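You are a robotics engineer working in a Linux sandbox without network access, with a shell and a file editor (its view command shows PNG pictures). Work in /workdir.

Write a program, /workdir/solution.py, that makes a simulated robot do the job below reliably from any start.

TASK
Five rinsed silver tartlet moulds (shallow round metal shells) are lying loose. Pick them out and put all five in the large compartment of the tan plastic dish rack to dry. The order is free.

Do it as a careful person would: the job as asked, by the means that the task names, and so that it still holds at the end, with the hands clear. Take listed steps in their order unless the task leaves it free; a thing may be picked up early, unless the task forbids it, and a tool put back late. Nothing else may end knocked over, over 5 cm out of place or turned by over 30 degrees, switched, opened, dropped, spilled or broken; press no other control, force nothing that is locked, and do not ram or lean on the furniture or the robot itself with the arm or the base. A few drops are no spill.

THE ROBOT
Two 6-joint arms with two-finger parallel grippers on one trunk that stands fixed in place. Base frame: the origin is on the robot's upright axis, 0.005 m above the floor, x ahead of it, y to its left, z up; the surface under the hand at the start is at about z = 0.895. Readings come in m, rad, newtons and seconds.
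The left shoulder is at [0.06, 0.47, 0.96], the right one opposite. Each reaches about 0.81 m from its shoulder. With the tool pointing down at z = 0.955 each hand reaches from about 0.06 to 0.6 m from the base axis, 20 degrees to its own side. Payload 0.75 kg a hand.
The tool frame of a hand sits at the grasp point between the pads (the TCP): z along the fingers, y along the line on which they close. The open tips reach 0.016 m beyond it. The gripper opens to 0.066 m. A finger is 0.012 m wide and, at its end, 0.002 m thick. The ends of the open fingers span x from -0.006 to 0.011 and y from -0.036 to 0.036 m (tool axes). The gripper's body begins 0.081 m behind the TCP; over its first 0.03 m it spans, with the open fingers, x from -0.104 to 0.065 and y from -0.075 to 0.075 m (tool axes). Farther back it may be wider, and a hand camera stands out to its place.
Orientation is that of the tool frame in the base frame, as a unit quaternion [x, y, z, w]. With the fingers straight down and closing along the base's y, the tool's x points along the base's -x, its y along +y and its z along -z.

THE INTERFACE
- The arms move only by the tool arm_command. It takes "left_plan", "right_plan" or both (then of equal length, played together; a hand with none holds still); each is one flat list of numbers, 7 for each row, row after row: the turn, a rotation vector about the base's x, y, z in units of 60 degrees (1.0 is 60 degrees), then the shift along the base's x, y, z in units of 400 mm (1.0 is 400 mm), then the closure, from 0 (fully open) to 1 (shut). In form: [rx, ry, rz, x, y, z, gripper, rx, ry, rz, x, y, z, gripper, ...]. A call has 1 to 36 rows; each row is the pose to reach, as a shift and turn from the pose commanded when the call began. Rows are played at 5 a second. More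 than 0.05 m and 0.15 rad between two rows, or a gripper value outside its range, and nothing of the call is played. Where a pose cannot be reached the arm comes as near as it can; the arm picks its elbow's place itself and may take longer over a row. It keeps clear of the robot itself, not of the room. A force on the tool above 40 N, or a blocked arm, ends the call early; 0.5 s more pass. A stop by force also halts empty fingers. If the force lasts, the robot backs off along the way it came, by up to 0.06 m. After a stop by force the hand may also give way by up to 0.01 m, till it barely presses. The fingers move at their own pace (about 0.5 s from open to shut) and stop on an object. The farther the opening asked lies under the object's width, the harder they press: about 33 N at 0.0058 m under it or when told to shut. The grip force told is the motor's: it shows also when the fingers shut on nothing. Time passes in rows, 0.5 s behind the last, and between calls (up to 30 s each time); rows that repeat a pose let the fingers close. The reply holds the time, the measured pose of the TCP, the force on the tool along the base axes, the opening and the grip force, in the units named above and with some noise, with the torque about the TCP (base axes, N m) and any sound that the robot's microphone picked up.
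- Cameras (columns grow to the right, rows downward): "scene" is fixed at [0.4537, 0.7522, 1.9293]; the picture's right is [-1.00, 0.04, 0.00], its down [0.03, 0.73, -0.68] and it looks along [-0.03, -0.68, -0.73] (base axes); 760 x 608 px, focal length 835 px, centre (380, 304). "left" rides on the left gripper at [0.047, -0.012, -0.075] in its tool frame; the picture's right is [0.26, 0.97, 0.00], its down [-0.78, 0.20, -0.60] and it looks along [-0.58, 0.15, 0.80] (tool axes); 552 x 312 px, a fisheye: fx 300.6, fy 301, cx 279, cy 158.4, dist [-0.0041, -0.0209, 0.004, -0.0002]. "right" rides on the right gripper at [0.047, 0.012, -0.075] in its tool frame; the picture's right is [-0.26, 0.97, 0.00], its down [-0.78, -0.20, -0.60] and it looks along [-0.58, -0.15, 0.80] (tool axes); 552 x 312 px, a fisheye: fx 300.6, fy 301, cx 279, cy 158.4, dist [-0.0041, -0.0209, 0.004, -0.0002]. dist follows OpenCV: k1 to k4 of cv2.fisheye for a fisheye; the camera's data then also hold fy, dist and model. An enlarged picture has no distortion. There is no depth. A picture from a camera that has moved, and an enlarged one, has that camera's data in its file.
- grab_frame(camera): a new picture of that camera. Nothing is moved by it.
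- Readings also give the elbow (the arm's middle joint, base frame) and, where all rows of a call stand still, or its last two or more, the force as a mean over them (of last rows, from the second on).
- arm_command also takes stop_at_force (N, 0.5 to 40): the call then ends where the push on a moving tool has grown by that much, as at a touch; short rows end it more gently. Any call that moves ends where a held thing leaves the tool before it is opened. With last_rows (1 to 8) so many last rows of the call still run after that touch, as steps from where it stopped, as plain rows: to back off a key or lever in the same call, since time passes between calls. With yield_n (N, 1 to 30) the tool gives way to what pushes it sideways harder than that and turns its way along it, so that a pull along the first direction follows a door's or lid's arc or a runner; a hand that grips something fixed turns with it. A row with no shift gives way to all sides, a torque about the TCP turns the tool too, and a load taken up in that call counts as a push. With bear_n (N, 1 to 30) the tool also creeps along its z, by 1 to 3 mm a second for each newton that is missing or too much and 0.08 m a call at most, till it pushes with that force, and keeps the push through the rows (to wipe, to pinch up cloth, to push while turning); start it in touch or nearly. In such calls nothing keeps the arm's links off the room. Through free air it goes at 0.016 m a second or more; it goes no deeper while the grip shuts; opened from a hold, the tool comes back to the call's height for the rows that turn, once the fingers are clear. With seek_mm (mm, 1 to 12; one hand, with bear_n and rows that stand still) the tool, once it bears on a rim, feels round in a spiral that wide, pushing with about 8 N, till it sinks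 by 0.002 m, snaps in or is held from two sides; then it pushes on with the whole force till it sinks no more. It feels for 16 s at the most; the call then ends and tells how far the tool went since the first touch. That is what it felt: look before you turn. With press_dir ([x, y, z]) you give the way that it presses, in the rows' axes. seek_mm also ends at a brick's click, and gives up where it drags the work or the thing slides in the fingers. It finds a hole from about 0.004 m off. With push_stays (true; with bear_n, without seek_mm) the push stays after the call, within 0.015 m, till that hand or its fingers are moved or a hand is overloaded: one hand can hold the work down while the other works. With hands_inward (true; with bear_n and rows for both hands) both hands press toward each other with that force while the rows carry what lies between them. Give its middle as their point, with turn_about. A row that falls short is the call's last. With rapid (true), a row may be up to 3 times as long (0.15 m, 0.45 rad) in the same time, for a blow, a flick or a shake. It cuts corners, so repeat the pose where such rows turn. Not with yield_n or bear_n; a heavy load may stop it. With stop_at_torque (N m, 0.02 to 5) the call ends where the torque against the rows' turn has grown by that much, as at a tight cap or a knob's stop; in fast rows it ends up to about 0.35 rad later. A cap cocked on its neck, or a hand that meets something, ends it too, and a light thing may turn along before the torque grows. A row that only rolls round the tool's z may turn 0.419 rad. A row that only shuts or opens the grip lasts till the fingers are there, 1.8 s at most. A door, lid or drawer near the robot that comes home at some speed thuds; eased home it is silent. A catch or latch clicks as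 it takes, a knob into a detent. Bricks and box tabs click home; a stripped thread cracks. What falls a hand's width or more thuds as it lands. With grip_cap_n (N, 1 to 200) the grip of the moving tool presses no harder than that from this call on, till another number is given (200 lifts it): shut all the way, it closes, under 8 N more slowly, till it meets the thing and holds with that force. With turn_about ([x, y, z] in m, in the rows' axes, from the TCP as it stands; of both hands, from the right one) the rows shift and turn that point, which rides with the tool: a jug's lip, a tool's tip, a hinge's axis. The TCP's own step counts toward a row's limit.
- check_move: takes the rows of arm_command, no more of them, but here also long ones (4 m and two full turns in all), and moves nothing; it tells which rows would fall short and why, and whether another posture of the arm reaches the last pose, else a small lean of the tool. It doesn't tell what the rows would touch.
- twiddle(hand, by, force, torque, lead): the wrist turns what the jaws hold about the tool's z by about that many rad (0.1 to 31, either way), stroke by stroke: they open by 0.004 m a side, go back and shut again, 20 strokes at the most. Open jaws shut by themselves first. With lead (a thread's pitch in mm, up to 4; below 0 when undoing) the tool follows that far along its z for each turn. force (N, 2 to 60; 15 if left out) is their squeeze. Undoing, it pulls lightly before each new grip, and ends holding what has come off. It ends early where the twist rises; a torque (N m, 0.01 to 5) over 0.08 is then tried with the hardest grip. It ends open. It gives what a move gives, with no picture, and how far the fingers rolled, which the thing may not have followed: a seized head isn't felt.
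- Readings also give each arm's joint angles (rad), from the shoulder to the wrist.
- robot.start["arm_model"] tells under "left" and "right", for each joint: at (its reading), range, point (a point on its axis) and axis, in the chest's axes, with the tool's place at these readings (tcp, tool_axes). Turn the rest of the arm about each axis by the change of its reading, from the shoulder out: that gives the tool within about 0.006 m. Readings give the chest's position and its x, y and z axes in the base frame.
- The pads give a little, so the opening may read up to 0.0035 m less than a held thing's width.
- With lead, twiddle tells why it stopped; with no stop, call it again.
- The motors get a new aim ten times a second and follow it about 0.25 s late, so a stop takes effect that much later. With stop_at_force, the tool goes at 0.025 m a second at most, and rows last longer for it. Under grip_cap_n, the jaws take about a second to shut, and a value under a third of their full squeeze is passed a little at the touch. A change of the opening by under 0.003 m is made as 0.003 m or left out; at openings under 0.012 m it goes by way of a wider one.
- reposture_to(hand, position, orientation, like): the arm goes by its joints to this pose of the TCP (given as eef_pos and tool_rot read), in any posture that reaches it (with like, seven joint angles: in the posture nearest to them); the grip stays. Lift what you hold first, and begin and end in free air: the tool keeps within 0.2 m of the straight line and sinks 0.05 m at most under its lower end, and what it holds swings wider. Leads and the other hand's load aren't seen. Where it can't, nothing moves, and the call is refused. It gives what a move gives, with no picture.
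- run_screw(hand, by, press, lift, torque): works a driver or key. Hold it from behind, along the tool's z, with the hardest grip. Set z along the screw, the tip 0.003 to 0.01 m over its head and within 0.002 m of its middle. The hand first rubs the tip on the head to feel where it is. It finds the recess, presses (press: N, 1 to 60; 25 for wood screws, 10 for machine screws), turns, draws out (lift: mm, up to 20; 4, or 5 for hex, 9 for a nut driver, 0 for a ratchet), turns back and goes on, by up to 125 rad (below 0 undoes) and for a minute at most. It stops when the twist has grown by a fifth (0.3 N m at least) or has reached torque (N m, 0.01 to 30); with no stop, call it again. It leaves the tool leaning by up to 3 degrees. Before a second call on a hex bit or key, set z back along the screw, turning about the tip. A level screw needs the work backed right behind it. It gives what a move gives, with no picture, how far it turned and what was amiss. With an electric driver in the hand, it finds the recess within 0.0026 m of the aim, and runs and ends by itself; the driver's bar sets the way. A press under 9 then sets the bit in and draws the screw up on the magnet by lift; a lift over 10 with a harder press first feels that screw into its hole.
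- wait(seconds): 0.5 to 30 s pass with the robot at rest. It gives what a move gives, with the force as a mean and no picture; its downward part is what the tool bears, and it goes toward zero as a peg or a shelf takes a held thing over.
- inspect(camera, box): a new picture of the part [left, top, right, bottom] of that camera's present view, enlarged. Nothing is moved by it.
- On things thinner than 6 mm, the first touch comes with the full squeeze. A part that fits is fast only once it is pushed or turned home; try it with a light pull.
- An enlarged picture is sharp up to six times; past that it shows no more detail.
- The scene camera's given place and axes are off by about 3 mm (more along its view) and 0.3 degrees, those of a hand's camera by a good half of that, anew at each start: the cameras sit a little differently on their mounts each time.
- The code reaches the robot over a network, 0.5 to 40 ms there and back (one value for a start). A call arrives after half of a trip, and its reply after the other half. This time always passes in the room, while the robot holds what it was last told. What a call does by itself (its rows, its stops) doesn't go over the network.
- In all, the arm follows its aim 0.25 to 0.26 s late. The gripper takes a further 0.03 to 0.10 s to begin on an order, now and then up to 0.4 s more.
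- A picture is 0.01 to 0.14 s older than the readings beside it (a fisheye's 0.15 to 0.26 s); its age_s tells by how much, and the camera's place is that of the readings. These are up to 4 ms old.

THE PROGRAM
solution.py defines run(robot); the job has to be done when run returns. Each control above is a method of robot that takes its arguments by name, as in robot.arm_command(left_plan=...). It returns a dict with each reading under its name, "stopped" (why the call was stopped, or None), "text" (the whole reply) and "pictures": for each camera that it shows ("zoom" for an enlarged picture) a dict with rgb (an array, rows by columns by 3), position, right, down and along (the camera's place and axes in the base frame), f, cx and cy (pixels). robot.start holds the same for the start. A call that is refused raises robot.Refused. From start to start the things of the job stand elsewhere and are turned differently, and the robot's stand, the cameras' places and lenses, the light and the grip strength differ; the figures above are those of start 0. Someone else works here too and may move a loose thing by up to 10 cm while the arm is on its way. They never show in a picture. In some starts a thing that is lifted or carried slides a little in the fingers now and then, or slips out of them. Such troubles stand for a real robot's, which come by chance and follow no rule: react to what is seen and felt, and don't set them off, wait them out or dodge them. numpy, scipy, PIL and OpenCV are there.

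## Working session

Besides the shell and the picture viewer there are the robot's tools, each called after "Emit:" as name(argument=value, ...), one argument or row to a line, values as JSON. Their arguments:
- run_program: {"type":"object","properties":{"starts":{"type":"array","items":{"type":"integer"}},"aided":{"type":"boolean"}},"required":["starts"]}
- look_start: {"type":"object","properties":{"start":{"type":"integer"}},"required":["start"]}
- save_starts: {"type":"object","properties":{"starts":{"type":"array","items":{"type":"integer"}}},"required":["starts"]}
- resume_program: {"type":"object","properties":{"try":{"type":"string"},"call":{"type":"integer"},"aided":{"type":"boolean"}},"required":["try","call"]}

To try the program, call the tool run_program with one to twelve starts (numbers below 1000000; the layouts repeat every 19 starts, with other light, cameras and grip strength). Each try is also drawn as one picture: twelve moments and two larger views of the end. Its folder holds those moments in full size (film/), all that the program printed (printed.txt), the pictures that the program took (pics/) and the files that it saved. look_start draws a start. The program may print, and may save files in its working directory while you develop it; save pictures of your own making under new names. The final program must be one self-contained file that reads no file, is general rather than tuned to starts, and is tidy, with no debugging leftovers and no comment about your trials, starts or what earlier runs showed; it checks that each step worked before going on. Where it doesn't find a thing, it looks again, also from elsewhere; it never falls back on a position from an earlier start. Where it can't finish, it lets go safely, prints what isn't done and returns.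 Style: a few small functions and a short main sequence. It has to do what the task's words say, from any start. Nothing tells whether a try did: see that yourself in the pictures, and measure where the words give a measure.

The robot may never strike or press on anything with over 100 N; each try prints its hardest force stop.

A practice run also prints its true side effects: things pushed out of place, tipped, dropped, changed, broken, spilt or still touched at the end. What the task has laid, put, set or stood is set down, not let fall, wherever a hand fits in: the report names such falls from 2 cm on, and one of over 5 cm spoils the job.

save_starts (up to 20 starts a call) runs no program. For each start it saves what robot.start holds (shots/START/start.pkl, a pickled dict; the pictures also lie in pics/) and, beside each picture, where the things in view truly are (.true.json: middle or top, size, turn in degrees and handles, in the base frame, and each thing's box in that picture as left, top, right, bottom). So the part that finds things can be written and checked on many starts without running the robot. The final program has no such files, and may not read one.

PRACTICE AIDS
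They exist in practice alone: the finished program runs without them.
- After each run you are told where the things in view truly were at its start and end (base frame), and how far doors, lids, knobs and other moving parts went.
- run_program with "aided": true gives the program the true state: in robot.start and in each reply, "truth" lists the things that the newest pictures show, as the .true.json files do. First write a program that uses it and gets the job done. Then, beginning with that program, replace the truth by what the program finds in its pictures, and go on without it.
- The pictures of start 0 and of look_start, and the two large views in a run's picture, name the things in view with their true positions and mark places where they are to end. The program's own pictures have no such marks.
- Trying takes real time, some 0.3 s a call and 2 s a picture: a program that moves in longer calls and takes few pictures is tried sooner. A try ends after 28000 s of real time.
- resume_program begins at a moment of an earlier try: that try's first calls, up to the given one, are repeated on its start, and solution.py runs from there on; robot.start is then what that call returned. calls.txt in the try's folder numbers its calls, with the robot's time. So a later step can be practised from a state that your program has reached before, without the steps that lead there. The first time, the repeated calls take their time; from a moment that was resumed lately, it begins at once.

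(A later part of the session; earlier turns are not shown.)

```bash
cd /workdir && cat build.sh && wc core.py && cat core.py
```

```text
#!/bin/bash
cd /workdir
sed 's/^    return Mould(best\[0, :3\]/    global LAST; LAST=(axes_of(best)[0],rim,floor,shown[ON_RIM].mean(),shown[ON_FLOOR].mean(),score(best)[0])\n&/' core.py > solution.py
cat wrap.py >> solution.py; echo "_HELP=${1:-False}" >> solution.py; python -c "import solution"
  814  4924 39625 core.py
"""Put five tartlet moulds side by side on the ribs of the dish rack's large compartment.

A mould is wider than the jaws, so it is pinched by its sloping wall with the tool leaning along
that wall. A hand that cannot reach the mould's spot in the rack passes it to the other hand.
A pose is [x, y, z, heading, lean]. A mould's place is the middle of its rim.
"""
from collections import namedtuple

import cv2
import numpy as np
from numpy.linalg import norm
from scipy.ndimage import map_coordinates
from scipy.spatial.transform import Rotation

COUNT = 5
COUNTER = 0.90                              # a first guess at its height; the hand cameras correct it
UP = np.array([0.0, 0.0, 1.0])
FLAT = np.array([1.0, 1.0, 0.0])
SIDES, RIM, BASE, DEPTH = 14, 0.047, 0.0322, 0.024      # the mould's radii and height
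WALL = np.radians(31)                       # slope of its wall, from upright
RACK_HEIGHT, RIB_HEIGHT = 0.078, 0.040      # above the counter
SHOULDER = {"left": np.array([0.06, 0.47, 0.96]), "right": np.array([0.06, -0.47, 0.96])}
UPPER_ARM, FOREARM, TOOL = 0.306, 0.300, 0.200
EASY_STRETCH, FULL_STRETCH = 0.572, 0.595   # shoulder to wrist; a straight arm's friction reads as a large force
FULL_OPEN, OPEN, AJAR, SHUT = 0.066, 0.028, 0.020, 0.0
EMPTY = 0.0006                              # jaws that shut farther than this hold nothing
APART = 0.06                                # sightings nearer to each other than this are of the same mould
AMPLE = 0.02                                # clearance beyond which more is no better
FAINT, FAIR, CLEAR, SURE = 0.28, 0.40, 0.48, 0.60       # grades of how well an outline shows

Mould = namedtuple("Mould", "place axis score")
Rack = namedtuple("Rack", "place axes score")   # middle of its rim; x points to the small compartment
Choice = namedtuple("Choice", "merit pose")
Grip = namedtuple("Grip", "hand side")          # side: which way the tool leans
GRIPS = [Grip(hand, side) for hand in SHOULDER for side in (1, -1)]


class Setback(Exception):
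    """A step did not work; the job goes on from a fresh look."""


# ---------------------------------------------------------------- shapes

def unit(v):
    return v / norm(v, axis=-1, keepdims=True)


def turn(rotvec):
    return Rotation.from_rotvec(rotvec).as_matrix()


def lattice(*axes):
    return np.stack(np.meshgrid(*axes), -1).reshape(-1, len(axes))


def path(corners, z):
    """A level outline through corners given as x + iy: rows of a point and its tangent."""
    rows = []
    for start, side in zip(corners, np.diff(corners)):
        n, t = max(round(abs(side) / 0.0035), 1), side / abs(side)
        rows += [(p.real, p.imag, z, t.real, t.imag, 0) for p in start + side * (np.arange(n) + 0.5) / n]
    return np.array(rows)


def ring(radius, z):
    return path(radius * np.exp(2j * np.pi * np.arange(SIDES + 1) / SIDES), z)


def oblong(radius):
    """An edge of the rack's rim; the rounded corners, which tell most, get the densest points."""
    around = np.exp(2j * np.pi * np.arange(0.5, 161) / 160)
    return path(radius * around + 0.148 * np.sign(around.real) + 0.128j * np.sign(around.imag), 0)


def posed(outline, axes, place=np.zeros(3)):
    """An outline at one pose or at each of many."""
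    points, tangents = (part @ np.swapaxes(axes, -1, -2) for part in (outline[:, :3], outline[:, 3:]))
    return np.concatenate([place[..., None, :] + points, tangents], -1)


MOULD = np.vstack([ring(RIM, 0), ring(BASE, -0.0198), ring(BASE - 0.001, -DEPTH)])
ON_RIM, ON_FLOOR, ON_FOOT = (MOULD[:, 2] == z for z in np.unique(MOULD[:, 2])[::-1])
RACK = np.vstack([oblong(0.0355), oblong(0.024), path([0.073 - 0.14j, 0.073 + 0.14j], -0.011)]
                 + [path([y - 0.15, y + 0.05], RIB_HEIGHT - RACK_HEIGHT) for y in 0.056j - 0.028j * np.arange(7)])
# Boxes in the rack's frame that the hand keeps out of.
RACK_SOLIDS = np.array([
    [(-0.180, -0.160, -0.1), (-0.168, 0.160, 0)],       # front wall
    [(-0.180, 0.148, -0.1), (0.180, 0.160, 0)],         # side walls
    [(-0.180, -0.160, -0.1), (0.180, -0.148, 0)],
    [(0.071, -0.160, -0.1), (0.180, 0.160, 0)],         # small compartment
    [(0.085, -0.140, -0.1), (0.165, 0.140, 0.045)],     # what stands in it
    [(-0.055, -0.600, -0.1), (0.400, -0.170, 0.3)],     # the microwave beside it
])
# Where a mould lies level on the ribs, in the rack's frame.
RIB_SPOTS = lattice(np.linspace(0.017, -0.118, 46), np.linspace(0.038, -0.097, 46), [RIB_HEIGHT + DEPTH - RACK_HEIGHT])
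# Places on the drainboard, and all that the hand cameras search, in the rack's frame.
BOARD_SPOTS = lattice([-0.17, -0.07, 0.03, 0.13], [0.23, 0.31], [DEPTH - RACK_HEIGHT])
LOOKOUTS = np.vstack([BOARD_SPOTS, lattice([-0.10, 0], [0.04, -0.07], RIB_SPOTS[:1, 2])])
# Corners of the shut +y finger and points on the gripper's rail, its cameras and the wrist, in the tool frame.
FINGER = np.vstack([lattice(x, y, [z]) for x, y, z in (
    ((-0.006, 0.007), (0, 0.003), 0.016), ((-0.009, 0.010), (0, 0.008), 0.0), ((-0.012, 0.014), (0.001, 0.016), -0.02),
    ((-0.016, 0.020), (0.003, 0.028), -0.04), ((-0.016, 0.020), (0.003, 0.030), -0.075))])
BODY = np.vstack([lattice(np.linspace(-0.035, 0.035, 4), np.linspace(-0.075, 0.075, 9), [-0.081]),
                  lattice(np.linspace(-0.11, 0.068, 10), [-0.025, 0, 0.025], [-0.075]),
                  lattice([-0.04, 0, 0.04], [-0.04, 0, 0.04], [-0.14, -0.19, -0.24])])


def fingers(opening):
    return [(FINGER + [0, opening / 2, 0]) * [1, side, 1] for side in (1, -1)]


def in_rack_frame(rack, points):
    return (points - rack.place) @ rack.axes


def from_rack_frame(rack, points):
    return rack.place + points @ rack.axes.T


def beside_rack(rack, points):
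    """How far points lie outside the rack's walls, seen from above, and which way."""
    local = in_rack_frame(rack, points)
    out = (local - np.clip(local, [-0.155, -0.135, -1], [0.155, 0.135, 1])) @ rack.axes.T + 1e-9 * UP
    return norm(out, axis=-1) - 0.025, unit(out)


def in_compartment(rack, points):
    return (abs(in_rack_frame(rack, points)[..., :2] - [-0.05, 0]) < [0.105, 0.135]).all(-1)


def beside_ribs(rack, place):
    return in_compartment(rack, place) and in_rack_frame(rack, place)[1] > 0.05


def room_at(points, others):
    """The level distance from each point to the nearest of the others."""
    return np.min([norm((points - other) * FLAT, axis=-1) for other in others] + [np.ones(points.shape[:-1])], axis=0)


# ---------------------------------------------------------------- seeing

def edge_field(image, blur, crest=1):
    """Edges as complex numbers: twice the gradient's angle, and a size near 1 on an edge's crest."""
    dy, dx = np.gradient(cv2.GaussianBlur(np.log(image.astype(np.float32) + 20), (0, 0), blur), axis=(0, 1))
    field = ((dx + 1j * dy) ** 2).mean(-1)
    return field / (cv2.dilate(abs(field), np.ones((crest, crest))) + (0.014 / blur) ** 2)


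class View:
    """A picture, with what the fingers or the rack hide in it."""

    def __init__(self, picture, blur, rack=None, blockers=()):
        self.picture, self.rack, self.eye = picture, rack, picture["position"]
        self.axes = np.column_stack([picture[k] for k in ("right", "down", "along")])
        self.edges = edge_field(picture["rgb"], blur, 3)
        self.free = np.pad(np.ones(np.subtract(self.edges.shape, 4), np.uint8), 2)
        for corners in blockers:
            cv2.fillConvexPoly(self.free, cv2.convexHull(self.pixels(corners).astype(np.int32)), 0)
        self.free = cv2.erode(self.free, np.ones((7, 7))) > 0

    def pixels(self, points):
        cam = self.picture
        x, y, z = np.moveaxis((points - self.eye) @ self.axes, -1, 0)
        scale = 1 / np.maximum(z, 1e-3)
        if cam.get("model") == "fisheye":
            r = np.hypot(x, y) + 1e-9
            angle = np.minimum(np.arctan2(r, z), 1.4)
            scale = angle * np.polyval([*cam["dist"][::-1], 1], angle ** 2) / r
        return np.stack([cam["f"] * x * scale + cam["cx"], cam.get("fy", cam["f"]) * y * scale + cam["cy"]], -1) - 0.5

    def shows(self, points):
        uv = np.clip(self.pixels(points), 0, np.subtract(self.free.shape[::-1], 1)).astype(int)
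        shown = self.free[uv[..., 1], uv[..., 0]]
        if self.rack is not None:
            local, eye = in_rack_frame(self.rack, points), in_rack_frame(self.rack, self.eye)
            at_rim = local + (eye - local) * np.maximum(-local[..., 2:], 0) / (eye[2] - local[..., 2:])
            out, out_at_rim = ((abs(p[..., :2]) - [0.178, 0.158]).max(-1) for p in (local, at_rim))
            shown &= (np.sign(out) * out_at_rim > 0.008) | (local[..., 2] > 0)
        return shown

    def support(self, outline):
        """For each point of an outline, how well an edge runs along it (-1 to 1)."""
        uv = self.pixels(outline[..., :3])
        along = unit(self.pixels(outline[..., :3] + 1e-4 * outline[..., 3:]) - uv + 1e-12) @ [1, -1j]
        return -(map_coordinates(self.edges, [uv[..., 1], uv[..., 0]], order=1) * along ** 2).real

    def sweep(self, outlines, middle, half, step):
        """Slide level outlines over a level grid; give the grid and their support on it."""
        xs, ys = (m + np.arange(-h, h + step, step) for m, h in zip(middle, half))
        grid = lattice(xs, ys, middle[2:]).reshape(len(ys), len(xs), 3)
        total, count = np.zeros((2, len(outlines), len(ys), len(xs)))
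        for z in np.unique(outlines[0][:, 2]):
            plane, shown = grid + z * UP, self.shows(grid + z * UP)
            plan = cv2.remap(self.picture["rgb"], self.pixels(plane).astype(np.float32), None, cv2.INTER_LINEAR)
            edges = edge_field(plan, 0.8) * shown
            for i, outline in enumerate(outlines):
                layer = outline[outlines[0][:, 2] == z]
                across = -(layer[:, 3:5] @ [1, 1j]) ** 2
                cells = np.round(layer[:, :2] / step).astype(int)
                total[i] += gather(edges.real, cells, across.real) + gather(edges.imag, cells, across.imag)
                count[i] += gather(shown, cells, 1)
        n = len(outlines[0])
        return grid, total / np.sqrt(n * np.maximum(count, 0.15 * n))


def gather(image, cells, weights):
    """At each pixel, the weighted sum of the image at these offsets from it."""
    n = abs(cells).max()
    kernel = np.zeros((2 * n + 1, 2 * n + 1), np.float32)
    np.add.at(kernel, tuple(cells.T[::-1] + n), weights)
    return cv2.filter2D(image.astype(np.float32), -1, kernel, borderType=cv2.BORDER_CONSTANT)


def evolve(score, seeds, spread, size):
    """The parameters near the seeds that score best; score takes many sets of them at once."""
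    rng = np.random.default_rng(0)
    crowd = np.resize(seeds, (size, len(spread))) + rng.uniform(-1, 1, (size, len(spread))) * spread
    low, high, scores = crowd.min(0) - spread, crowd.max(0) + spread, score(crowd)
    for _ in range(20 + size // 3):
        leaders = crowd[rng.choice(np.argsort(scores)[-size // 5:], size)]
        steps = leaders - crowd + rng.permutation(crowd) - rng.permutation(crowd)
        trials = np.clip(crowd + rng.uniform(0.2, 0.9, (size, 1)) * steps, low, high)
        trial_scores = score(trials)
        better = trial_scores > scores
        crowd[better], scores[better] = trials[better], trial_scores[better]
    return crowd[scores.argmax()]


def mould_support(view, places, axes):
    """For moulds at many poses: the edge support of each outline point, and whether it is in sight."""
    outlines = posed(MOULD, axes, places)
    rays = (view.eye - places)[:, None] @ axes - MOULD[:, :3]
    at_rim = norm(MOULD[:, :2] - rays[..., :2] * MOULD[:, 2:3] / np.maximum(rays[..., 2:], 1e-3), axis=-1)
    clear = ON_RIM | (ON_FLOOR & (at_rim < RIM - 0.003)) | (ON_FOOT & (at_rim > RIM + 0.003))
    shown = view.shows(outlines[..., :3]) & clear
    return view.support(outlines) * shown, shown


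def fit_mould(view, places, axis, spread, size, pull=0):
    """The best fitting mould near any of these places.

    spread is the doubt in x, y, z and tilt; pull favours fits that lie nearer to the camera.
    """
    upright = Rotation.align_vectors([axis], [UP])[0].as_matrix()

    def axes_of(v):
        return upright @ turn(v[:, 3:] * FLAT) @ turn(v[:, 3:] * UP)

    def score(v):
        support, shown = mould_support(view, v[:, :3], axes_of(v))
        nearness = norm(places[0] - view.eye) / norm(v[:, :3] - view.eye, axis=1)
        return (support - 0.25 * shown).sum(-1) * nearness ** pull - 4 * (norm(v[:, 3:5], axis=1) / spread[3]) ** 2

    best = evolve(score, [[*p, 0, 0, 0] for p in places], np.array([*spread, spread[3], np.pi / SIDES]), size)[None]
    (support,), (shown,) = mould_support(view, best[:, :3], axes_of(best))
    rim, floor = (support[part].sum() / max(shown[part].sum(), 0.25 * part.sum()) for part in (ON_RIM, ON_FLOOR))
    return Mould(best[0, :3], axes_of(best)[0, :, 2], min(rim, floor + 0.25) if shown[ON_FLOOR].mean() > 0.25 else rim)


def peaks(grid, scores, n, apart):
    """The n best places that lie apart from each other, each with its score."""
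    grid, scores = np.reshape(grid, (-1, 3)), np.ravel(scores).copy()
    for _ in range(n):
        best = grid[scores.argmax()]
        yield best, scores.max()
        scores[norm(grid - best, axis=1) < apart] = -1


def mould_near(view, place, shift, rise, known=()):
    """The best fitting upright mould within shift (level) and rise (upward) of a place, other than the known ones."""
    sweeps = [view.sweep([MOULD[~ON_FOOT]], place + z * UP, [shift + RIM] * 2, 0.002)
              for z in np.arange(-rise, rise + 1e-4, 0.003)]
    grids = np.array([grid for grid, _ in sweeps])
    allowed = (room_at(grids, [place]) < shift) & (room_at(grids, known) > APART)
    scores = np.array([score[0] for _, score in sweeps]) * allowed
    return fit_mould(view, [p for p, _ in peaks(grids, scores, 6, 0.007)], UP, [0.003, 0.003, 0.003, 0.12], 240)


def find_rack(view, middle, half, loyalty=0):
    """The best fitting rack in a level area; a place at the area's middle is favoured by loyalty."""
    angles = np.radians(np.arange(-36, 37, 1.5))
    grid, scores = view.sweep([posed(RACK, turn(a * UP)) for a in angles], middle, half, 0.003)
    scores += loyalty * (norm(grid - middle, axis=-1) < 0.01)
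    k, i, j = np.unravel_index(scores.argmax(), scores.shape)

    def score(v):
        return view.support(posed(RACK[::2], turn(v * UP), grid[i, j] + v * FLAT)).mean(-1)

    best = evolve(score, [[0, 0, angles[k]]], np.array([0.003, 0.003, 0.015]), 60)
    return Rack(grid[i, j] + best * FLAT, turn(best * UP), scores.max())


def find_moulds(view, on_ribs):
< truncated lines 300-504 >
...its to one side of the fingers
    options = []
    for swing, extra in np.radians(lattice(np.arange(-180, 181, 10), [0, -6, 6, -12, 12, 16])):
        pose = pinch(place, np.arctan2(y, x) + swing, side * (WALL + extra))
        stretch = norm(wrist_of(hand, raised(pose, rack.place[2] + DEPTH)))
        cost = 0.02 * abs(extra) + 0.12 * extra ** 2 + 0.01 * stretch + 12 * max(stretch - 0.55, 0) ** 2
        options.append(Choice(-cost - 0.004 * poor_view, pose))
    best = Choice(-np.inf, None)
    for merit, pose in sorted(options, key=lambda option: -option.merit):
        if merit + AMPLE > best.merit and reachable(hand, pose):
            gap = min(clearance(pose, rack, others), AMPLE)
            if gap >= 0 and merit + gap > best.merit:
                best = Choice(merit + gap, pose)
    return best


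def passing_pinch(grip, place):
    """The pinch on the hand's own side of a mould, which leaves the far side free for the other hand."""
    own = np.sign(SHOULDER[grip.hand][1])
    return pinch(place, own * (0.35 - np.pi * (grip.side == own)), grip.side * WALL)


def best_put(puts, grip):
    """Merit and grip of the best way to put down a mould that is taken with this grip; passing it on has a cost."""
    return max((put.merit - 0.008 * (last != grip), last)
               for last, put in puts.items() if last == grip or last.hand != grip.hand)


def free_spots(rack, racked):
    """Spots on the ribs, roomy corners first; a tight one lies as high as the neighbours' rims demand."""
    spots = from_rack_frame(rack, RIB_SPOTS)
    merits = room_at(spots, racked) + 0.25 * room_at(spots, [spots.mean(0)]) - RIB_SPOTS @ [0.01, 0.02, 0]
    for spot, _ in peaks(spots, merits, 25, 0.008):
        yield spot + np.clip((2 * RIM - 0.002 - room_at(spot, racked)) / np.tan(WALL), 0, DEPTH) * UP


def ways_to_put(rack, racked):
    """The roomiest spot that some grip reaches well, and each grip's best pinch there."""
    for rank, spot in enumerate(free_spots(rack, racked)):
        puts = {grip: best_pinch(grip, spot, rack, racked) for grip in GRIPS}
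        if max(put.merit for put in puts.values()) > -0.03 - 0.002 * rank:
            return spot, puts
    raise Setback("no hand reaches a free spot in the rack")


# ---------------------------------------------------------------- the job

class Job:
    """What is known of the rack and the moulds, and the steps of the job."""

    def __init__(self, robot):
        self.robot = robot
        self.arms = {hand: Arm(robot, hand) for hand in SHOULDER}
        self.offset, self.offsets = np.zeros(3), []     # from where the scene camera sees to where the hands find
        self.rack = None
        self.stowed = []        # the moulds in the compartment, in the rack's frame; the last seen comes first
        self.misses = []        # places where a hand has reached in vain
        self.slips = []         # places where a mould has left a hand

    def racked(self):
        return [from_rack_frame(self.rack, place) for place in self.stowed]

    def note_empty(self, place):
        self.stowed = [other for other in self.stowed if norm(other - in_rack_frame(self.rack, place)) > APART]

    def note_racked(self, place):
        self.note_empty(place)
        self.stowed.insert(0, in_rack_frame(self.rack, place))

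    def doubted(self, mould):
        """The mould, with its score lowered for each time that a hand has reached there in vain."""
        return mould._replace(score=mould.score - 0.12 * sum(norm(mould.place - miss) < 0.025 for miss in self.misses))

    def travel_height(self):
        return self.rack.place[2] + DEPTH + 0.03

    def clear_view(self, but=None):
        """Park the arms."""
        for arm in self.arms.values():
            if arm is not but:
                arm.park()

    def calibrate(self, seen, found):
        """Correct the scene camera's place by where a hand has found a mould that it saw."""
        limit = np.array([0.01, 0.01, 0.02])    # beyond this, it is rather the mould that has been moved
        self.offsets.append(np.clip(self.offset + found - seen, -limit, limit))
        change = np.median(self.offsets, axis=0) - self.offset
        self.offset, self.rack = self.offset + change, self.rack._replace(place=self.rack.place + change)

    def scene_view(self):
        picture = self.robot.grab_frame(camera="scene")["pictures"]["scene"]
        return View({**picture, "position": picture["position"] + self.offset}, 0.8)

    def overviews(self):
        """Views of the counter: the scene camera's, then the hand cameras' from high up."""
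        yield self.scene_view()
        for hand, y in (("right", -0.15), ("right", -0.45), ("left", 0.15)):
            self.arms[hand].go(np.array([0.30, y, 1.16, 0, 0]))
            view = self.arms[hand].view()
            self.clear_view()
            yield view

    def locate_rack(self):
        for view in self.overviews():
            rack = find_rack(view, np.array([0.55, -0.15, COUNTER + RACK_HEIGHT]), (0.45, 0.8))
            if rack.score > CLEAR:
                return rack
        raise Setback("the rack is not in sight")

    def scene(self):
        """A new view of the scene camera; the rack is followed in it."""
        before = self.rack or self.locate_rack()
        view = self.scene_view()
        rack = find_rack(view, before.place, (0.33, 0.33), loyalty=0.1)
        if norm(rack.place - before.place) < 0.012:
            rack = rack._replace(place=(rack.place + 2 * before.place) / 3)
        view.rack = self.rack = rack
        return view

    def take_stock(self):
        """Note the moulds that the scene camera sees in the compartment, and give its leads on all others."""
        view, board = self.scene(), from_rack_frame(self.rack, BOARD_SPOTS)
        seen = [mould for mould in find_moulds(view, on_ribs=True) if mould.score > CLEAR]
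        for mould in seen:
            self.note_racked(mould.place)
        leads = [mould for mould in map(self.doubted, find_moulds(view, on_ribs=False))
                 if mould.score > (FAINT if room_at(mould.place, board) < 0.09 else SURE)]
        loose = sum(mould.score > FAIR for mould in leads)
        trusted = max(COUNT - loose if loose else 0, len(seen))     # the last count rests on sight, not on memory
        unseen = [Mould(place, UP, 0) for place in self.racked()[trusted:]]
        del self.stowed[trusted:]
        return unseen + leads

    def look_at(self, place, rise, known):
        """A further mould that the better placed hand's camera finds round a place, or None."""
        above = np.array([*place[:2], self.travel_height()])
        pinches = {grip: best_pinch(grip, above, self.rack, []) for grip in GRIPS}
        grip = max(pinches, key=lambda grip: pinches[grip].merit)
        if pinches[grip].pose is None:
            return None
        arm = self.arms[grip.hand]
        self.clear_view(but=arm)
        arm.opening = FULL_OPEN
        arm.travel(pinches[grip].pose, above[2] + 0.03)
        mould = self.doubted(mould_near(arm.view(self.rack), place, 0.08, rise, known))
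        if mould.score < (CLEAR + SURE) / 2:
            return None
        if in_compartment(self.rack, mould.place):
            self.note_racked(mould.place)
        return mould

    def fallen(self):
        """A mould that has slipped out of a hand, unless it has sunk into the compartment beside the ribs."""
        if not self.slips:
            return []
        x, y, _ = self.slips.pop()
        mould = self.look_at(np.array([x, y, self.rack.place[2] + RIB_SPOTS[0, 2]]), 0.045, self.racked())
        return [mould] if mould and not beside_ribs(self.rack, mould.place) else []

    def search(self, leads):
        """The loose moulds: the good leads, and what the hand cameras find till the count is full."""
        loose = [mould for mould in leads if mould.score > FAIR]
        for place in [mould.place for mould in leads] + list(from_rack_frame(self.rack, LOOKOUTS)):
            known = [mould.place for mould in loose] + self.racked()
            if len(known) < COUNT and room_at(place, known) > 0.03:
                mould = self.look_at(place, 0.024, known)
                if mould and not in_compartment(self.rack, mould.place):
                    loose.append(mould)
        return loose

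    def choose(self, loose):
        """The grip, the place and the pinch for the loose mould that is easiest to bring into the rack."""
        _, puts = ways_to_put(self.rack, self.racked())
        places, plans = [mould.place for mould in loose] + self.racked(), []
        for mould in loose:
            others = [place for place in places if norm(place - mould.place) > APART]
            for grip in GRIPS:
                merit, pose = best_pinch(grip, mould.place, self.rack, others)
                plans.append((merit + best_put(puts, grip)[0] + 0.2 * min(mould.score, CLEAR), grip, mould.place, pose))
        merit, *plan = max(plans, key=lambda plan: plan[0])
        if merit == -np.inf:
            self.misses += [mould.place for mould in loose]
            raise Setback("no loose mould is within reach")
        return plan

    def grasp(self, grip, place, pose):
        """Close in on a mould by the hand's camera and pinch its wall; give the place where it was found."""
        arm = self.arms[grip.hand]
        arm.opening, arm.grip = OPEN, grip
        arm.travel(backed(pose, 0.06), self.travel_height())
        for back, shift, rise in ((0.06, 0.035, 0.024), (0.03, 0.012, 0.009)):
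            arm.go(backed(pose, back), 0.012)
            mould = mould_near(arm.view(self.rack), place, shift, rise)
            if mould.score < FAIR:
                raise Setback(f"the {arm.hand} hand does not find the mould")
            place, pose = mould.place, pinch(mould.place, *pose[3:], mould.axis)
        arm.land(pose)
        arm.set_jaws(SHUT)
        if arm.width < EMPTY:
            arm.set_jaws(OPEN)
            raise Setback(f"the {arm.hand} hand shut on nothing")
        return place

    def pick(self, grip, place, pose):
        """Grasp a mould and lift it, clear of the rack's overhanging rim."""
        arm = self.arms[grip.hand]
        self.misses.append(place)
        found = self.grasp(grip, place, pose)
        self.misses.pop()
        self.note_empty(found)
        gap, outward = beside_rack(self.rack, place)
        self.calibrate(place, found)
        arm.go(shifted(arm.pose, 0.035 * UP + np.clip(RIM + 0.022 - gap, 0, 0.022) * outward), 0.008)
        arm.travel(arm.pose, self.travel_height())

    def carry(self, arm, pose):
        """Bring the held mould over a pose, round what stands in the small compartment."""
        if arm.place[2] < self.travel_height() - 0.015:
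            arm.travel(arm.pose, self.travel_height())
        behind = in_rack_frame(self.rack, arm.place)[0] + 0.03
        if behind > 0 and not in_compartment(self.rack, arm.place):
            arm.travel(shifted(arm.pose, -behind * self.rack.axes[:, 0]), self.travel_height())
        arm.travel(pose, self.travel_height())

    def pass_over(self, giver, grip):
        """Hold the mould out between the shoulders, and take it there with the other hand."""
        place = from_rack_frame(self.rack, np.array([-0.13, np.clip(-self.rack.place[1], -0.05, 0.28), DEPTH + 0.03]))
        place[0] = min(place[0], 0.47)
        self.carry(giver, passing_pinch(giver.grip, place))
        place = giver.load().place
        self.grasp(grip, place, passing_pinch(grip, place))
        giver.park()

    def put(self, arm, spot, pose):
        """Set the held mould down at a spot; give the place where it is seen afterwards."""
        local = in_rack_frame(self.rack, spot)
        self.carry(arm, pose)
        arm.travel(pose, self.travel_height() - 0.015)
        view, mould = self.scene(), arm.load()
        if norm(from_rack_frame(self.rack, local) - spot) > 0.02:
            raise Setback("the rack has been moved")
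        spot, error = from_rack_frame(self.rack, local), reading_error(view, mould)
        sag = BASE * norm(mould.axis[:2]) + DEPTH * (mould.axis[2] - 1)
        pose = shifted(arm.pose, spot + error + sag * UP - mould.place)
        arm.go(shifted(pose, 0.03 * UP), 0.012)
        arm.land(pose)
        arm.set_jaws(AJAR)
        arm.go(backed(arm.pose, 0.035), 0.008)
        mould = mould_near(arm.view(self.rack), spot + error, 0.02, 0.012)
        if mould.score < FAIR:
            raise Setback("the mould is not seen where it was set down")
        return mould.place - error

    def deliver(self, arm):
        """Put the held mould into the rack, or pass it to the hand that is better placed for that."""
        self.scene()
        spot, puts = ways_to_put(self.rack, self.racked())
        _, grip = best_put(puts, arm.grip)
        if grip == arm.grip:
            self.note_racked(self.put(arm, spot, puts[grip].pose))
        else:
            self.pass_over(arm, grip)

    def holder(self):
        """The arm that holds a mould, or None."""
        for arm in self.arms.values():
            if arm.opening == SHUT:
                if arm.held():
                    return arm
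                self.slips.append(arm.place + arm.grip.side * RIM * arm.axes[:, 1])
        return None

    def step(self):
        """Do whatever comes next; tell whether nothing was left to do."""
        holder = self.holder()
        self.clear_view(but=holder)
        if holder:
            self.deliver(holder)
            return False
        loose = self.fallen() or self.search(self.take_stock())
        self.clear_view()
        if loose:
            self.pick(*self.choose(loose))
        return not loose

    def let_go(self):
        """Set a mould that is still held down on a free part of the drainboard, and draw both hands clear."""
        arm = self.holder()
        self.clear_view(but=arm)
        if arm:
            others = [mould.place for mould in self.take_stock()]
            spots = from_rack_frame(self.rack, BOARD_SPOTS)
            ways = [(spot, *best_pinch(arm.grip, spot, self.rack, others)) for spot in spots]
            spot, _, pose = max(ways, key=lambda way: 10 * min(room_at(way[0], others), 2 * RIM) + way[1])
            if pose is None:
                raise Setback(f"the {arm.hand} hand finds no place to set its mould down")
            self.put(arm, spot, pose)
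            arm.park()
        return True


def persist(robot, action, times):
    """Repeat an action, through setbacks, till it tells that it is finished."""
    for _ in range(times):
        try:
            if action():
                return
        except (Setback, robot.Refused) as setback:
            print(setback)


def run(robot):
    job = Job(robot)
    persist(robot, job.step, 40)
    persist(robot, job.let_go, 4)
    if len(job.stowed) < COUNT:
        print(f"Not done: {COUNT - len(job.stowed)} of the {COUNT} moulds have not been seen in the large compartment.")
```

```bash
cd /workdir && cat wrap.py && cat summ.py && ls
```

```text
# ======================================================= development wrapper
import pickle as _pk, traceback as _tb, time as _tm
_LOG=[]; _S={'truth':None}
def _mm(v): return np.round(np.asarray(v)*1000).astype(int).tolist()
def _moulds(): return [t for t in (_S['truth'] or []) if t['name']=='tartlet mould']
def _cmp(m):
    s=f'{_mm(m.place)} sc {m.score:.2f} tilt {np.degrees(np.arccos(np.clip(m.axis[2],-1,1))):.0f}'
    if _moulds():
        c=m.place-0.012*m.axis; t=min(_moulds(),key=lambda t:norm(c-t['centre']))
        s+=f" err {_mm(c-t['centre'])} ttilt {t['tilt']}"
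    return s
class _R:
    def __init__(s,r): s.r=r; s.start=r.start; s.Refused=r.Refused; s.n=0
    def __getattr__(s,name):
        def f(**kw):
            s.n+=1; _S['n']=s.n
            slip=False
            if name=='arm_command' and isinstance(_HELP,str) and 'D' in _HELP:
                (key,plan),=kw.items(); rows=np.reshape(plan,(-1,7))
                rng=_S.setdefault('rng',np.random.default_rng(int(abs(s.start['pictures']['scene']['position'][0])*1e4)))
                if rows[-1,6]==1 and len(rows)>5 and _S.get('drops',0)<3 and rng.random()<.16:
                    slip=True; _S['drops']=_S.get('drops',0)+1
                    kw={key:plan[:7*rng.integers(3,len(rows)+1)]}
            rep=getattr(s.r,name)(**kw)
            if slip:
                s.n+=1; rep=s.r.arm_command(**{key:[0,0,0,0,0,0,.6]*5+[0,0,0,0,0,0,1]*2}); rep['stopped']='emulated slip'
                print(f'#{s.n} SLIP at',_mm(rep[key[:-5]+'_eef_pos']))
            if name in('grab_frame','inspect'):
                _S['truth']=rep.get('truth')
                if _S['truth'] and kw['camera']=='scene':
                    now=[(t['name'][:4],np.array(t.get('centre',t.get('top'))),t.get('tilt')) for t in _S['truth'] if t['name']=='tartlet mould' or (t['name']=='dish rack' and 'top' in t)]
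                    ch=[(n,_mm(p),tl) for n,p,tl in now if 'was' in _S and p[2]<.985 and min([norm(p-q) for m,q,_ in _S['was'] if m==n]+[9])>0.003]
                    _S['was']=_S.get('was',[])+now
                    if ch: print(f'   #{s.n} TRUE changed',ch)
                for t in _S['truth'] or []:
                    if t['name']=='dish rack' and 'top' in t: _S['rack']=t
                pic=list(rep['pictures'].values())[0]
                _LOG.append(dict(n=s.n,cam=kw['camera'],kind=name,pic={k:v for k,v in pic.items() if k!='rgb'},truth=rep.get('truth'),by=[f.name for f in _tb.extract_stack()[-7:-1]],last=_S.get('last')))
            elif name in('arm_command','wait'):
                _S['last']={k:v for k,v in rep.items() if k not in('pictures','truth','text')}
                ex=[l for l in rep['text'].split('\n') if not l.startswith(('time','left_','right_','chest','stops so far')) and 'joints allow' not in l]
                _S['F']=max(_S.get('F',0),*(norm(rep[h+'_ft_force']) for h in('left','right')))
                if ex: print(f'   #{s.n}',ex)
            return rep
        return f
def _wrap(owner,name,after):
    g=owner[name] if isinstance(owner,dict) else getattr(owner,name)
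    def f(*a,**k):
        r=g(*a,**k); r2=after(r,*a,**k); return r if r2 is None else r2
    if isinstance(owner,dict): owner[name]=f
    else: setattr(owner,name,f)
_wrap(globals(),'mould_near',lambda m,*a,**k:print(f"   #{_S['n']} near",_cmp(m)))
_wrap(Arm,'held',lambda m,arm:print(f"   #{_S['n']} held",_cmp(m),'tool',_mm((m.place-arm.place)@arm.axes),'w',arm.width) if m else None)
_wrap(globals(),'reading_error',lambda e,v,m:print(f"   #{_S['n']} reading_error",_mm(e),np.round(LAST[1:5],2)))
_wrap(Job,'scene',lambda v,job:_LOG[-1].update(rack=tuple(job.rack),offset=job.offset))
def _fr(r,view,*a,**k):
    s=f"   #{_S['n']} rack {_mm(r.place)} {r.score:.2f}"
    if 'rack' in _S:
        t=_S['rack']; a=np.radians(t['yaw']+90); s+=f" err {_mm(r.place-np.array(t['top'])-[.04*np.cos(a),.04*np.sin(a),.074])}"
    print(s)
_wrap(globals(),'find_rack',_fr)
def _pre(owner,name,before):
    g=getattr(owner,name)
    def f(*a,**k): before(*a,**k); return g(*a,**k)
    setattr(owner,name,f)
_pre(Job,'put',lambda job,arm,spot,pose:print(f"#{_S['n']} PUT",arm.hand,_mm(in_rack_frame(job.rack,spot)),np.round(np.degrees(pose[3:]))))
_pre(Job,'pass_over',lambda job,a,side:print(f"#{_S['n']} PASS",a.hand,side))
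def _go(r,arm,goal,step=0.024):
    e=arm.place-goal[:3]
    if norm(e)>(0.005 if step<0.01 else 0.012): print(f"   #{_S['n']} go err",_mm(e),step)
_wrap(Arm,'go',_go)
_wrap(Job,'choose',lambda r,job,loose:print(f"#{_S['n']} CHOOSE",r[0].hand,_mm(r[1]),np.round(np.degrees(r[2][3:]))))
def _stock(loose,job):
    s=f"   #{_S['n']} stock loose {[(*_mm(m.place[:2]),round(float(m.score),2)) for m in loose]} stowed {[_mm(p[:2]) for p in job.stowed]}"
    if _S['truth']:
        T=[np.array(m['centre'])+.012*UP for m in _moulds() if not in_compartment(job.rack,np.array(m['centre']))]; P=[m.place for m in loose]
        miss=[p for p in T if room_at(p,P)>.03]; false=[p for p in P if room_at(p,T)>.03]
        s+=(f" MISS {_mm(miss)}" if miss else '')+(f" FALSE {_mm(false)}" if false else '')
    print(s)
_wrap(Job,'take_stock',_stock)
def _hack(robot):
    H=_HELP if isinstance(_HELP,str) else ''
    G=globals()
    if 'R' in H:   # scene camera fails on the rack at first
        g=G['find_rack']
        def f(view,m,h,loyalty=0):
            r=g(view,m,h,loyalty); return r._replace(score=.3) if not loyalty and view.picture.get('model')!='fisheye' else r
        G['find_rack']=f
    if 'S' in H:   # scene camera misses the last loose mould
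        g2=G['find_moulds']
        def f2(view,on_ribs):
            r=g2(view,on_ribs); return [] if not on_ribs and sum(m.score>.45 for m in r)<=2 else r
        G['find_moulds']=f2
    if 'G' in H:   # give up while holding
        g3=G['persist']
        G['persist']=lambda robot,action,times:g3(robot,action,1 if times>10 else times)
_run=run
def run(robot):
    import io,contextlib
    buf=io.StringIO(); _hack(robot)
    try:
        with contextlib.redirect_stdout(buf): _run(_R(robot))
    except Exception: buf.write(_tb.format_exc()); print('CRASH')
    buf.write(f"maxF {_S.get('F',0):.0f}\n")
    open('log.txt','w').write(buf.getvalue())
    _pk.dump(_LOG,open('log.pkl','wb'))
import sys,glob,re,numpy as np
for d in sorted(glob.glob(f'runs/{sys.argv[1]}_*'),key=lambda d:int(d.split('start')[1])):
    T=open(d+'/log.txt').read().split('\n')
    sc=[float(x) for l in T if ' near ' in l for x in re.findall(r'sc (\S+)',l)]
    hz=[eval(x)[2] for l in T for x in re.findall(r'tool (\[.*?\])',l)]
    ge=[eval(x)[2] for l in T for x in re.findall(r'go err (\[.*?\])',l)]
    print('==',d[5:],'picks',sum('CHOOSE' in l for l in T),'pass',sum('PASS' in l for l in T),'puts',sum('PUT' in l for l in T),'minsc',sorted(sc)[:2],'heldz',min(hz,default=0),max(hz,default=0),'goz',ge,T[-2])
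    for i,l in enumerate(T[:-2]):
        if not l.startswith((' ','#')): print('  ',T[i-1].strip()[:110],'->',l[:150])
        elif 'MISS' in l or 'FALSE' in l: print('  ',l.split()[0],l[re.search('MISS|FALSE',l).start():][:100])
        elif re.match(r"\s+#\d+ \[",l): print(l[:220])
    print('  ',[l for l in T if 'stock' in l][-1].strip()[:150])
a.pkl
build.sh
core.py
core_013.py
core_019.py
core_023.py
core_keep.py
core_pitch.py
core_relay.py
crest.pkl
dev.py
e1.py
e2.py
e3.py
e4.py
e5.py
e6.py
e7.py
ed.py
ev.py
ev2.py
ev3.npy
ev3.py
ev4.py
ev5.py
fric.py
mont.py
motion.py
pics
plan.py
prior.pkl
puterr.py
runs
sc.pkl
shots
solution.py
start0
summ.py
t1.py
t10.py
t11.py
t12.py
t13.py
t14.pkl
t14.py
t15.py
t16.py
t17.py
t18.py
t19.py
t2.py
t20.py
t21.py
t22.py
t23.py
t24.py
t25.py
t3.py
t4.py
t4b.py
t5.py
t6.py
t7.py
t8.py
t8b.py
t9.pkl
t9.py
vis.py
wrap.py
x1.py
```

```bash
cd /workdir && sed -n 288,505p core.py; awk 'length>120' core.py | wc -l; ./build.sh
```

```text
    best = evolve(score, [[0, 0, angles[k]]], np.array([0.003, 0.003, 0.015]), 60)
    return Rack(grid[i, j] + best * FLAT, turn(best * UP), scores.max())


def find_moulds(view, on_ribs):
    """What may be upright moulds, either on the ribs or on the counter round the rack, best first."""
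    middle, half = ([-0.05, 0, RIB_HEIGHT], (0.2, 0.22)) if on_ribs else ([0, 0.1, 0], (0.38, 0.45))
    middle = from_rack_frame(view.rack, middle + (DEPTH - RACK_HEIGHT) * UP)
    grid, scores = view.sweep([MOULD[~ON_FOOT]], middle, half, 0.002)
    scores *= in_compartment(view.rack, grid) if on_ribs else beside_rack(view.rack, grid)[0] > 0.03
    fits = [(fit_mould(view, [place], UP, [0.002, 0.002, 0, 0.05], 40), score)
            for place, score in peaks(grid, scores, 9, APART) if score > FAINT]
    return [mould._replace(score=score) for mould, score in fits if mould.score > 0.33]


def reading_error(view, mould):
    """How far the arm's readings put a held mould beside the line on which the scene camera sees it."""
    places = mould.place + lattice([-0.012, 0, 0.012], [-0.012, 0, 0.012], [0])
    seen = fit_mould(view, places, mould.axis, [0.006, 0.006, 0, 0.05], 180)
    error, sight = mould.place - seen.place, unit(seen.place - view.eye)
    return (error - error @ sight * sight) * (seen.score > 0.24)


# ---------------------------------------------------------------- moving

def tool_axes(pose):
    return Rotation.from_euler("ZX", pose[3:]).as_matrix() * [-1, 1, -1]


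def shifted(pose, shift):
    return pose + [*shift, 0, 0]


def backed(pose, distance):
    """The pose, drawn back along the fingers."""
    return shifted(pose, -distance * tool_axes(pose)[:, 2])


def raised(pose, height):
    return shifted(pose, max(height - pose[2], 0) * UP)


def pinch(place, heading, lean, axis=UP):
    """The pose with the wall of a mould at this place between the pads."""
    at_rim = place - np.sign(lean) * (RIM - 0.004) * unit(np.cross(axis, turn(heading * UP)[:, 0]))
    return backed(np.array([*at_rim, heading, lean]), -0.002)


def wrist_of(hand, pose):
    """Where the wrist lies, from the shoulder."""
    return backed(pose, TOOL)[:3] - SHOULDER[hand]


def joints(hand, pose):
    """Waist, shoulder, elbow, and the wrist's twist, bend and roll for a pose, elbow up."""
    def angle(a, b, axis):
        return np.arctan2(np.cross(a, b) @ axis, a @ b)

    wrist, (_, y, z) = wrist_of(hand, pose), tool_axes(pose).T
    elbow = np.arccos(min((wrist @ wrist - UPPER_ARM ** 2 - FOREARM ** 2) / (2 * UPPER_ARM * FOREARM), 1))
    shoulder = np.arccos(unit(wrist)[2]) - np.arctan2(FOREARM * np.sin(elbow), UPPER_ARM + FOREARM * np.cos(elbow))
    side = unit(np.cross(UP, wrist))
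    forearm = turn((shoulder + elbow) * side) @ UP
    hinge = unit(np.cross(forearm, z))
    return np.array([np.arctan2(wrist[1], wrist[0]), shoulder, elbow,
                     angle(side, hinge, forearm), angle(forearm, z, hinge), angle(hinge, y, z)])


def within_reach(hand, pose, stretch=EASY_STRETCH):
    """The pose, drawn level toward the shoulder as far as this stretch and the wrist's bend demand."""
    wrist = wrist_of(hand, pose)
    excess = norm(wrist[:2]) - np.sqrt(stretch ** 2 - wrist[2] ** 2)
    pose = shifted(pose, -max(excess, 0) * unit(wrist * FLAT))
    return within_reach(hand, pose, stretch - 0.003) if joints(hand, pose)[4] > 2.15 and stretch > 0.45 else pose


def reachable(hand, pose):
    waist, _, _, twist, bend, roll = joints(hand, pose)
    return (0.22 < norm(wrist_of(hand, pose)) < FULL_STRETCH and abs(twist) < 1.5 and 0.25 < bend < 2.0
            and max(abs(roll), abs(pose[3] - waist)) < 2.85)


def friction_lead(hand, pose, ways):
    """Shift and turn by which a command must lead the tool while the first three joints turn these ways."""
    wrist = wrist_of(hand, pose)
    side = unit(np.cross(UP, wrist))
    elbow = turn(joints(hand, pose)[1] * side) @ (UPPER_ARM * UP)
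    turns = np.array([0.003 * ways[0] * UP, norm(wrist[:2]) * (0.044 * ways[1] - 0.04) * side, 0.008 * ways[2] * side])
    levers = pose[:3] - SHOULDER[hand] - np.outer([0, 0, 1], elbow)
    return np.cross(turns, levers).sum(0), turns.sum(0)


def parking(hand, eye):
    """An arm's folded pose: turned inward, unless it would hide the counter from the scene camera there."""
    inward, ahead = (np.array([*SHOULDER[hand] + turn(waist * UP) @ [0.26, 0, 0.14], waist, 0])
                     for waist in (-1.3 * np.sign(SHOULDER[hand][1]), 0))
    off_sight = norm(np.cross(backed(inward, 0.15)[:3] - eye, unit([0.5, 0, COUNTER] - eye)))
    return inward if off_sight > 0.13 else ahead


class Arm:
    """One arm with its gripper and camera."""

    def __init__(self, robot, hand):
        self.robot, self.hand = robot, hand
        self.parked = parking(hand, robot.start["pictures"]["scene"]["position"])
        self.opening, self.grip, self.ways = FULL_OPEN, None, np.zeros(3)
        self.read(robot.start)

    def read(self, reply):
        self.axes = Rotation.from_quat(reply[self.hand + "_tool_rot"]).as_matrix()
        self.place, self.width = np.array(reply[self.hand + "_eef_pos"]), reply[self.hand + "_width"]
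        x, y, _ = self.place - TOOL * self.axes[:, 2] - SHOULDER[self.hand]
        waist = np.arctan2(y, x)
        heading, lean, _ = Rotation.from_matrix(turn(-waist * UP) @ self.axes * [-1, 1, -1]).as_euler("ZXY")
        self.pose = np.array([*self.place, waist + heading, lean])

    def aim(self, pose):
        """The place and axes to command so that the tool comes to rest at a pose."""
        shift, spin = friction_lead(self.hand, pose, self.ways)
        return pose[:3] + shift, turn(spin) @ tool_axes(pose)

    def play(self, rows):
        plan = [float(v) for row in rows for v in (*row, 1 - self.opening / FULL_OPEN)]
        reply = self.robot.arm_command(**{self.hand + "_plan": plan})
        self.read(reply)
        if reply["stopped"]:
            raise Setback(f"the {self.hand} arm stopped: {reply['stopped']}")

    def go(self, goal, step=0.024):
        """Move straight to a pose, by at most step a row."""
        change = goal - self.pose
        n = int(max(norm(change[:3]) / step, norm(change[3:]) / 0.10)) + 1
        shares = np.concatenate([[0, 0.02, 0.1], np.arange(1, n), [n - 0.25, n]]) / n
        stretch = np.clip(max(norm(wrist_of(self.hand, p)) for p in (self.pose, goal)), EASY_STRETCH, FULL_STRETCH)
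        path = [within_reach(self.hand, self.pose + share * change, stretch) for share in shares]
        aims = [self.aim(path[0])]
        for before, pose in zip(path, path[1:]):
            self.ways = np.clip(self.ways + np.sign(joints(self.hand, pose) - joints(self.hand, before))[:3], -1, 1)
            aims.append(self.aim(pose))
        for first in range(0, len(aims) - 1, 36):
            start, start_axes = aims[first]
            self.play([[*Rotation.from_matrix(axes @ start_axes.T).as_rotvec(degrees=True) / 60, *(place - start) / 0.4]
                       for place, axes in aims[first + 1:first + 37]])
        if norm(self.place[:2] - path[-1][:2]) > 0.03:
            raise Setback(f"the {self.hand} hand fell short")

    def land(self, goal):
        """Move slowly down to a pose, and ease off if the hand comes to rest on something above it."""
        self.go(goal, 0.008)
        if self.place[2] > goal[2] + 0.003:
            self.play([[0, 0, 0, 0, 0, (self.place[2] - goal[2]) / 0.4]])

    def set_jaws(self, opening):
        self.opening = opening
        self.play(np.zeros((2, 6)))

    def view(self, rack=None):
        self.read(self.robot.wait(seconds=0.5))     # a picture is older than the readings beside it
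        picture = self.robot.grab_frame(camera=self.hand)["pictures"][self.hand]
        return View(picture, 1.6, rack, [self.place + finger @ self.axes.T for finger in fingers(self.width)])

    def travel(self, pose, height):
        """Move to a pose, or to above it if it lies under this height."""
        self.go(within_reach(self.hand, raised(pose, height)))

    def park(self):
        """Draw the empty hand out of whatever it is in, and out of the scene camera's way."""
        if self.opening == SHUT:
            self.set_jaws(OPEN)
        if norm(self.pose - self.parked) > 0.1:
            self.travel(backed(self.pose, 0.03), 0)
            self.travel(self.pose, self.parked[2] - 0.05)
            self.go(self.parked)

    def held(self):
        """The mould in the fingers, or None."""
        view, nominal = self.view(), pinch(np.zeros(3), 0, self.grip.side * WALL)
        axes = self.axes @ tool_axes(nominal).T
        places = self.place - axes @ nominal[:3] + np.outer([0, -0.01, 0.01], self.axes[:, 0])
        mould = fit_mould(view, places, axes[:, 2], [0.004, 0.004, 0.004, 0.15], 240, pull=2)
        return mould if mould.score > CLEAR or self.width > EMPTY else None

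    def load(self):
        """The mould that has to be in the fingers."""
        mould = self.held()
        if mould is None:
            raise Setback(f"the mould has slipped out of the {self.hand} hand")
        return mould


# ---------------------------------------------------------------- planning

def clearance(pose, rack, others):
    """The hand's least distance from the rack and other moulds on its way in and out."""
    hand = np.vstack([BODY, *fingers(OPEN)])
    points = pose[:3] + np.vstack([hand - back * UP for back in (0, 0.02, 0.04, 0.06)]) @ tool_axes(pose).T
    local = in_rack_frame(rack, points)[:, None]
    gaps = [norm(local - np.clip(local, RACK_SOLIDS[:, 0], RACK_SOLIDS[:, 1]), axis=-1).min() - 0.006]
    for other in others:
        beside, above = norm((points - other) * FLAT, axis=1) - RIM, points[:, 2] - other[2]
        gaps.append(np.where(np.minimum(beside, above) > 0, np.hypot(beside, above), np.maximum(beside, above)).min())
    return min(gaps)


def best_pinch(grip, place, rack, others):
    """The best pose for a grip on a mould; its merit is its clearance, less costs for tilt and stretch."""
    hand, side = grip
    x, y, _ = place - SHOULDER[hand]
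    poor_view = side != np.sign(SHOULDER[hand][1])      # the camera sits to one side of the fingers
    options = []
    for swing, extra in np.radians(lattice(np.arange(-180, 181, 10), [0, -6, 6, -12, 12, 16])):
        pose = pinch(place, np.arctan2(y, x) + swing, side * (WALL + extra))
        stretch = norm(wrist_of(hand, raised(pose, rack.place[2] + DEPTH)))
        cost = 0.02 * abs(extra) + 0.12 * extra ** 2 + 0.01 * stretch + 12 * max(stretch - 0.55, 0) ** 2
        options.append(Choice(-cost - 0.004 * poor_view, pose))
    best = Choice(-np.inf, None)
0
```

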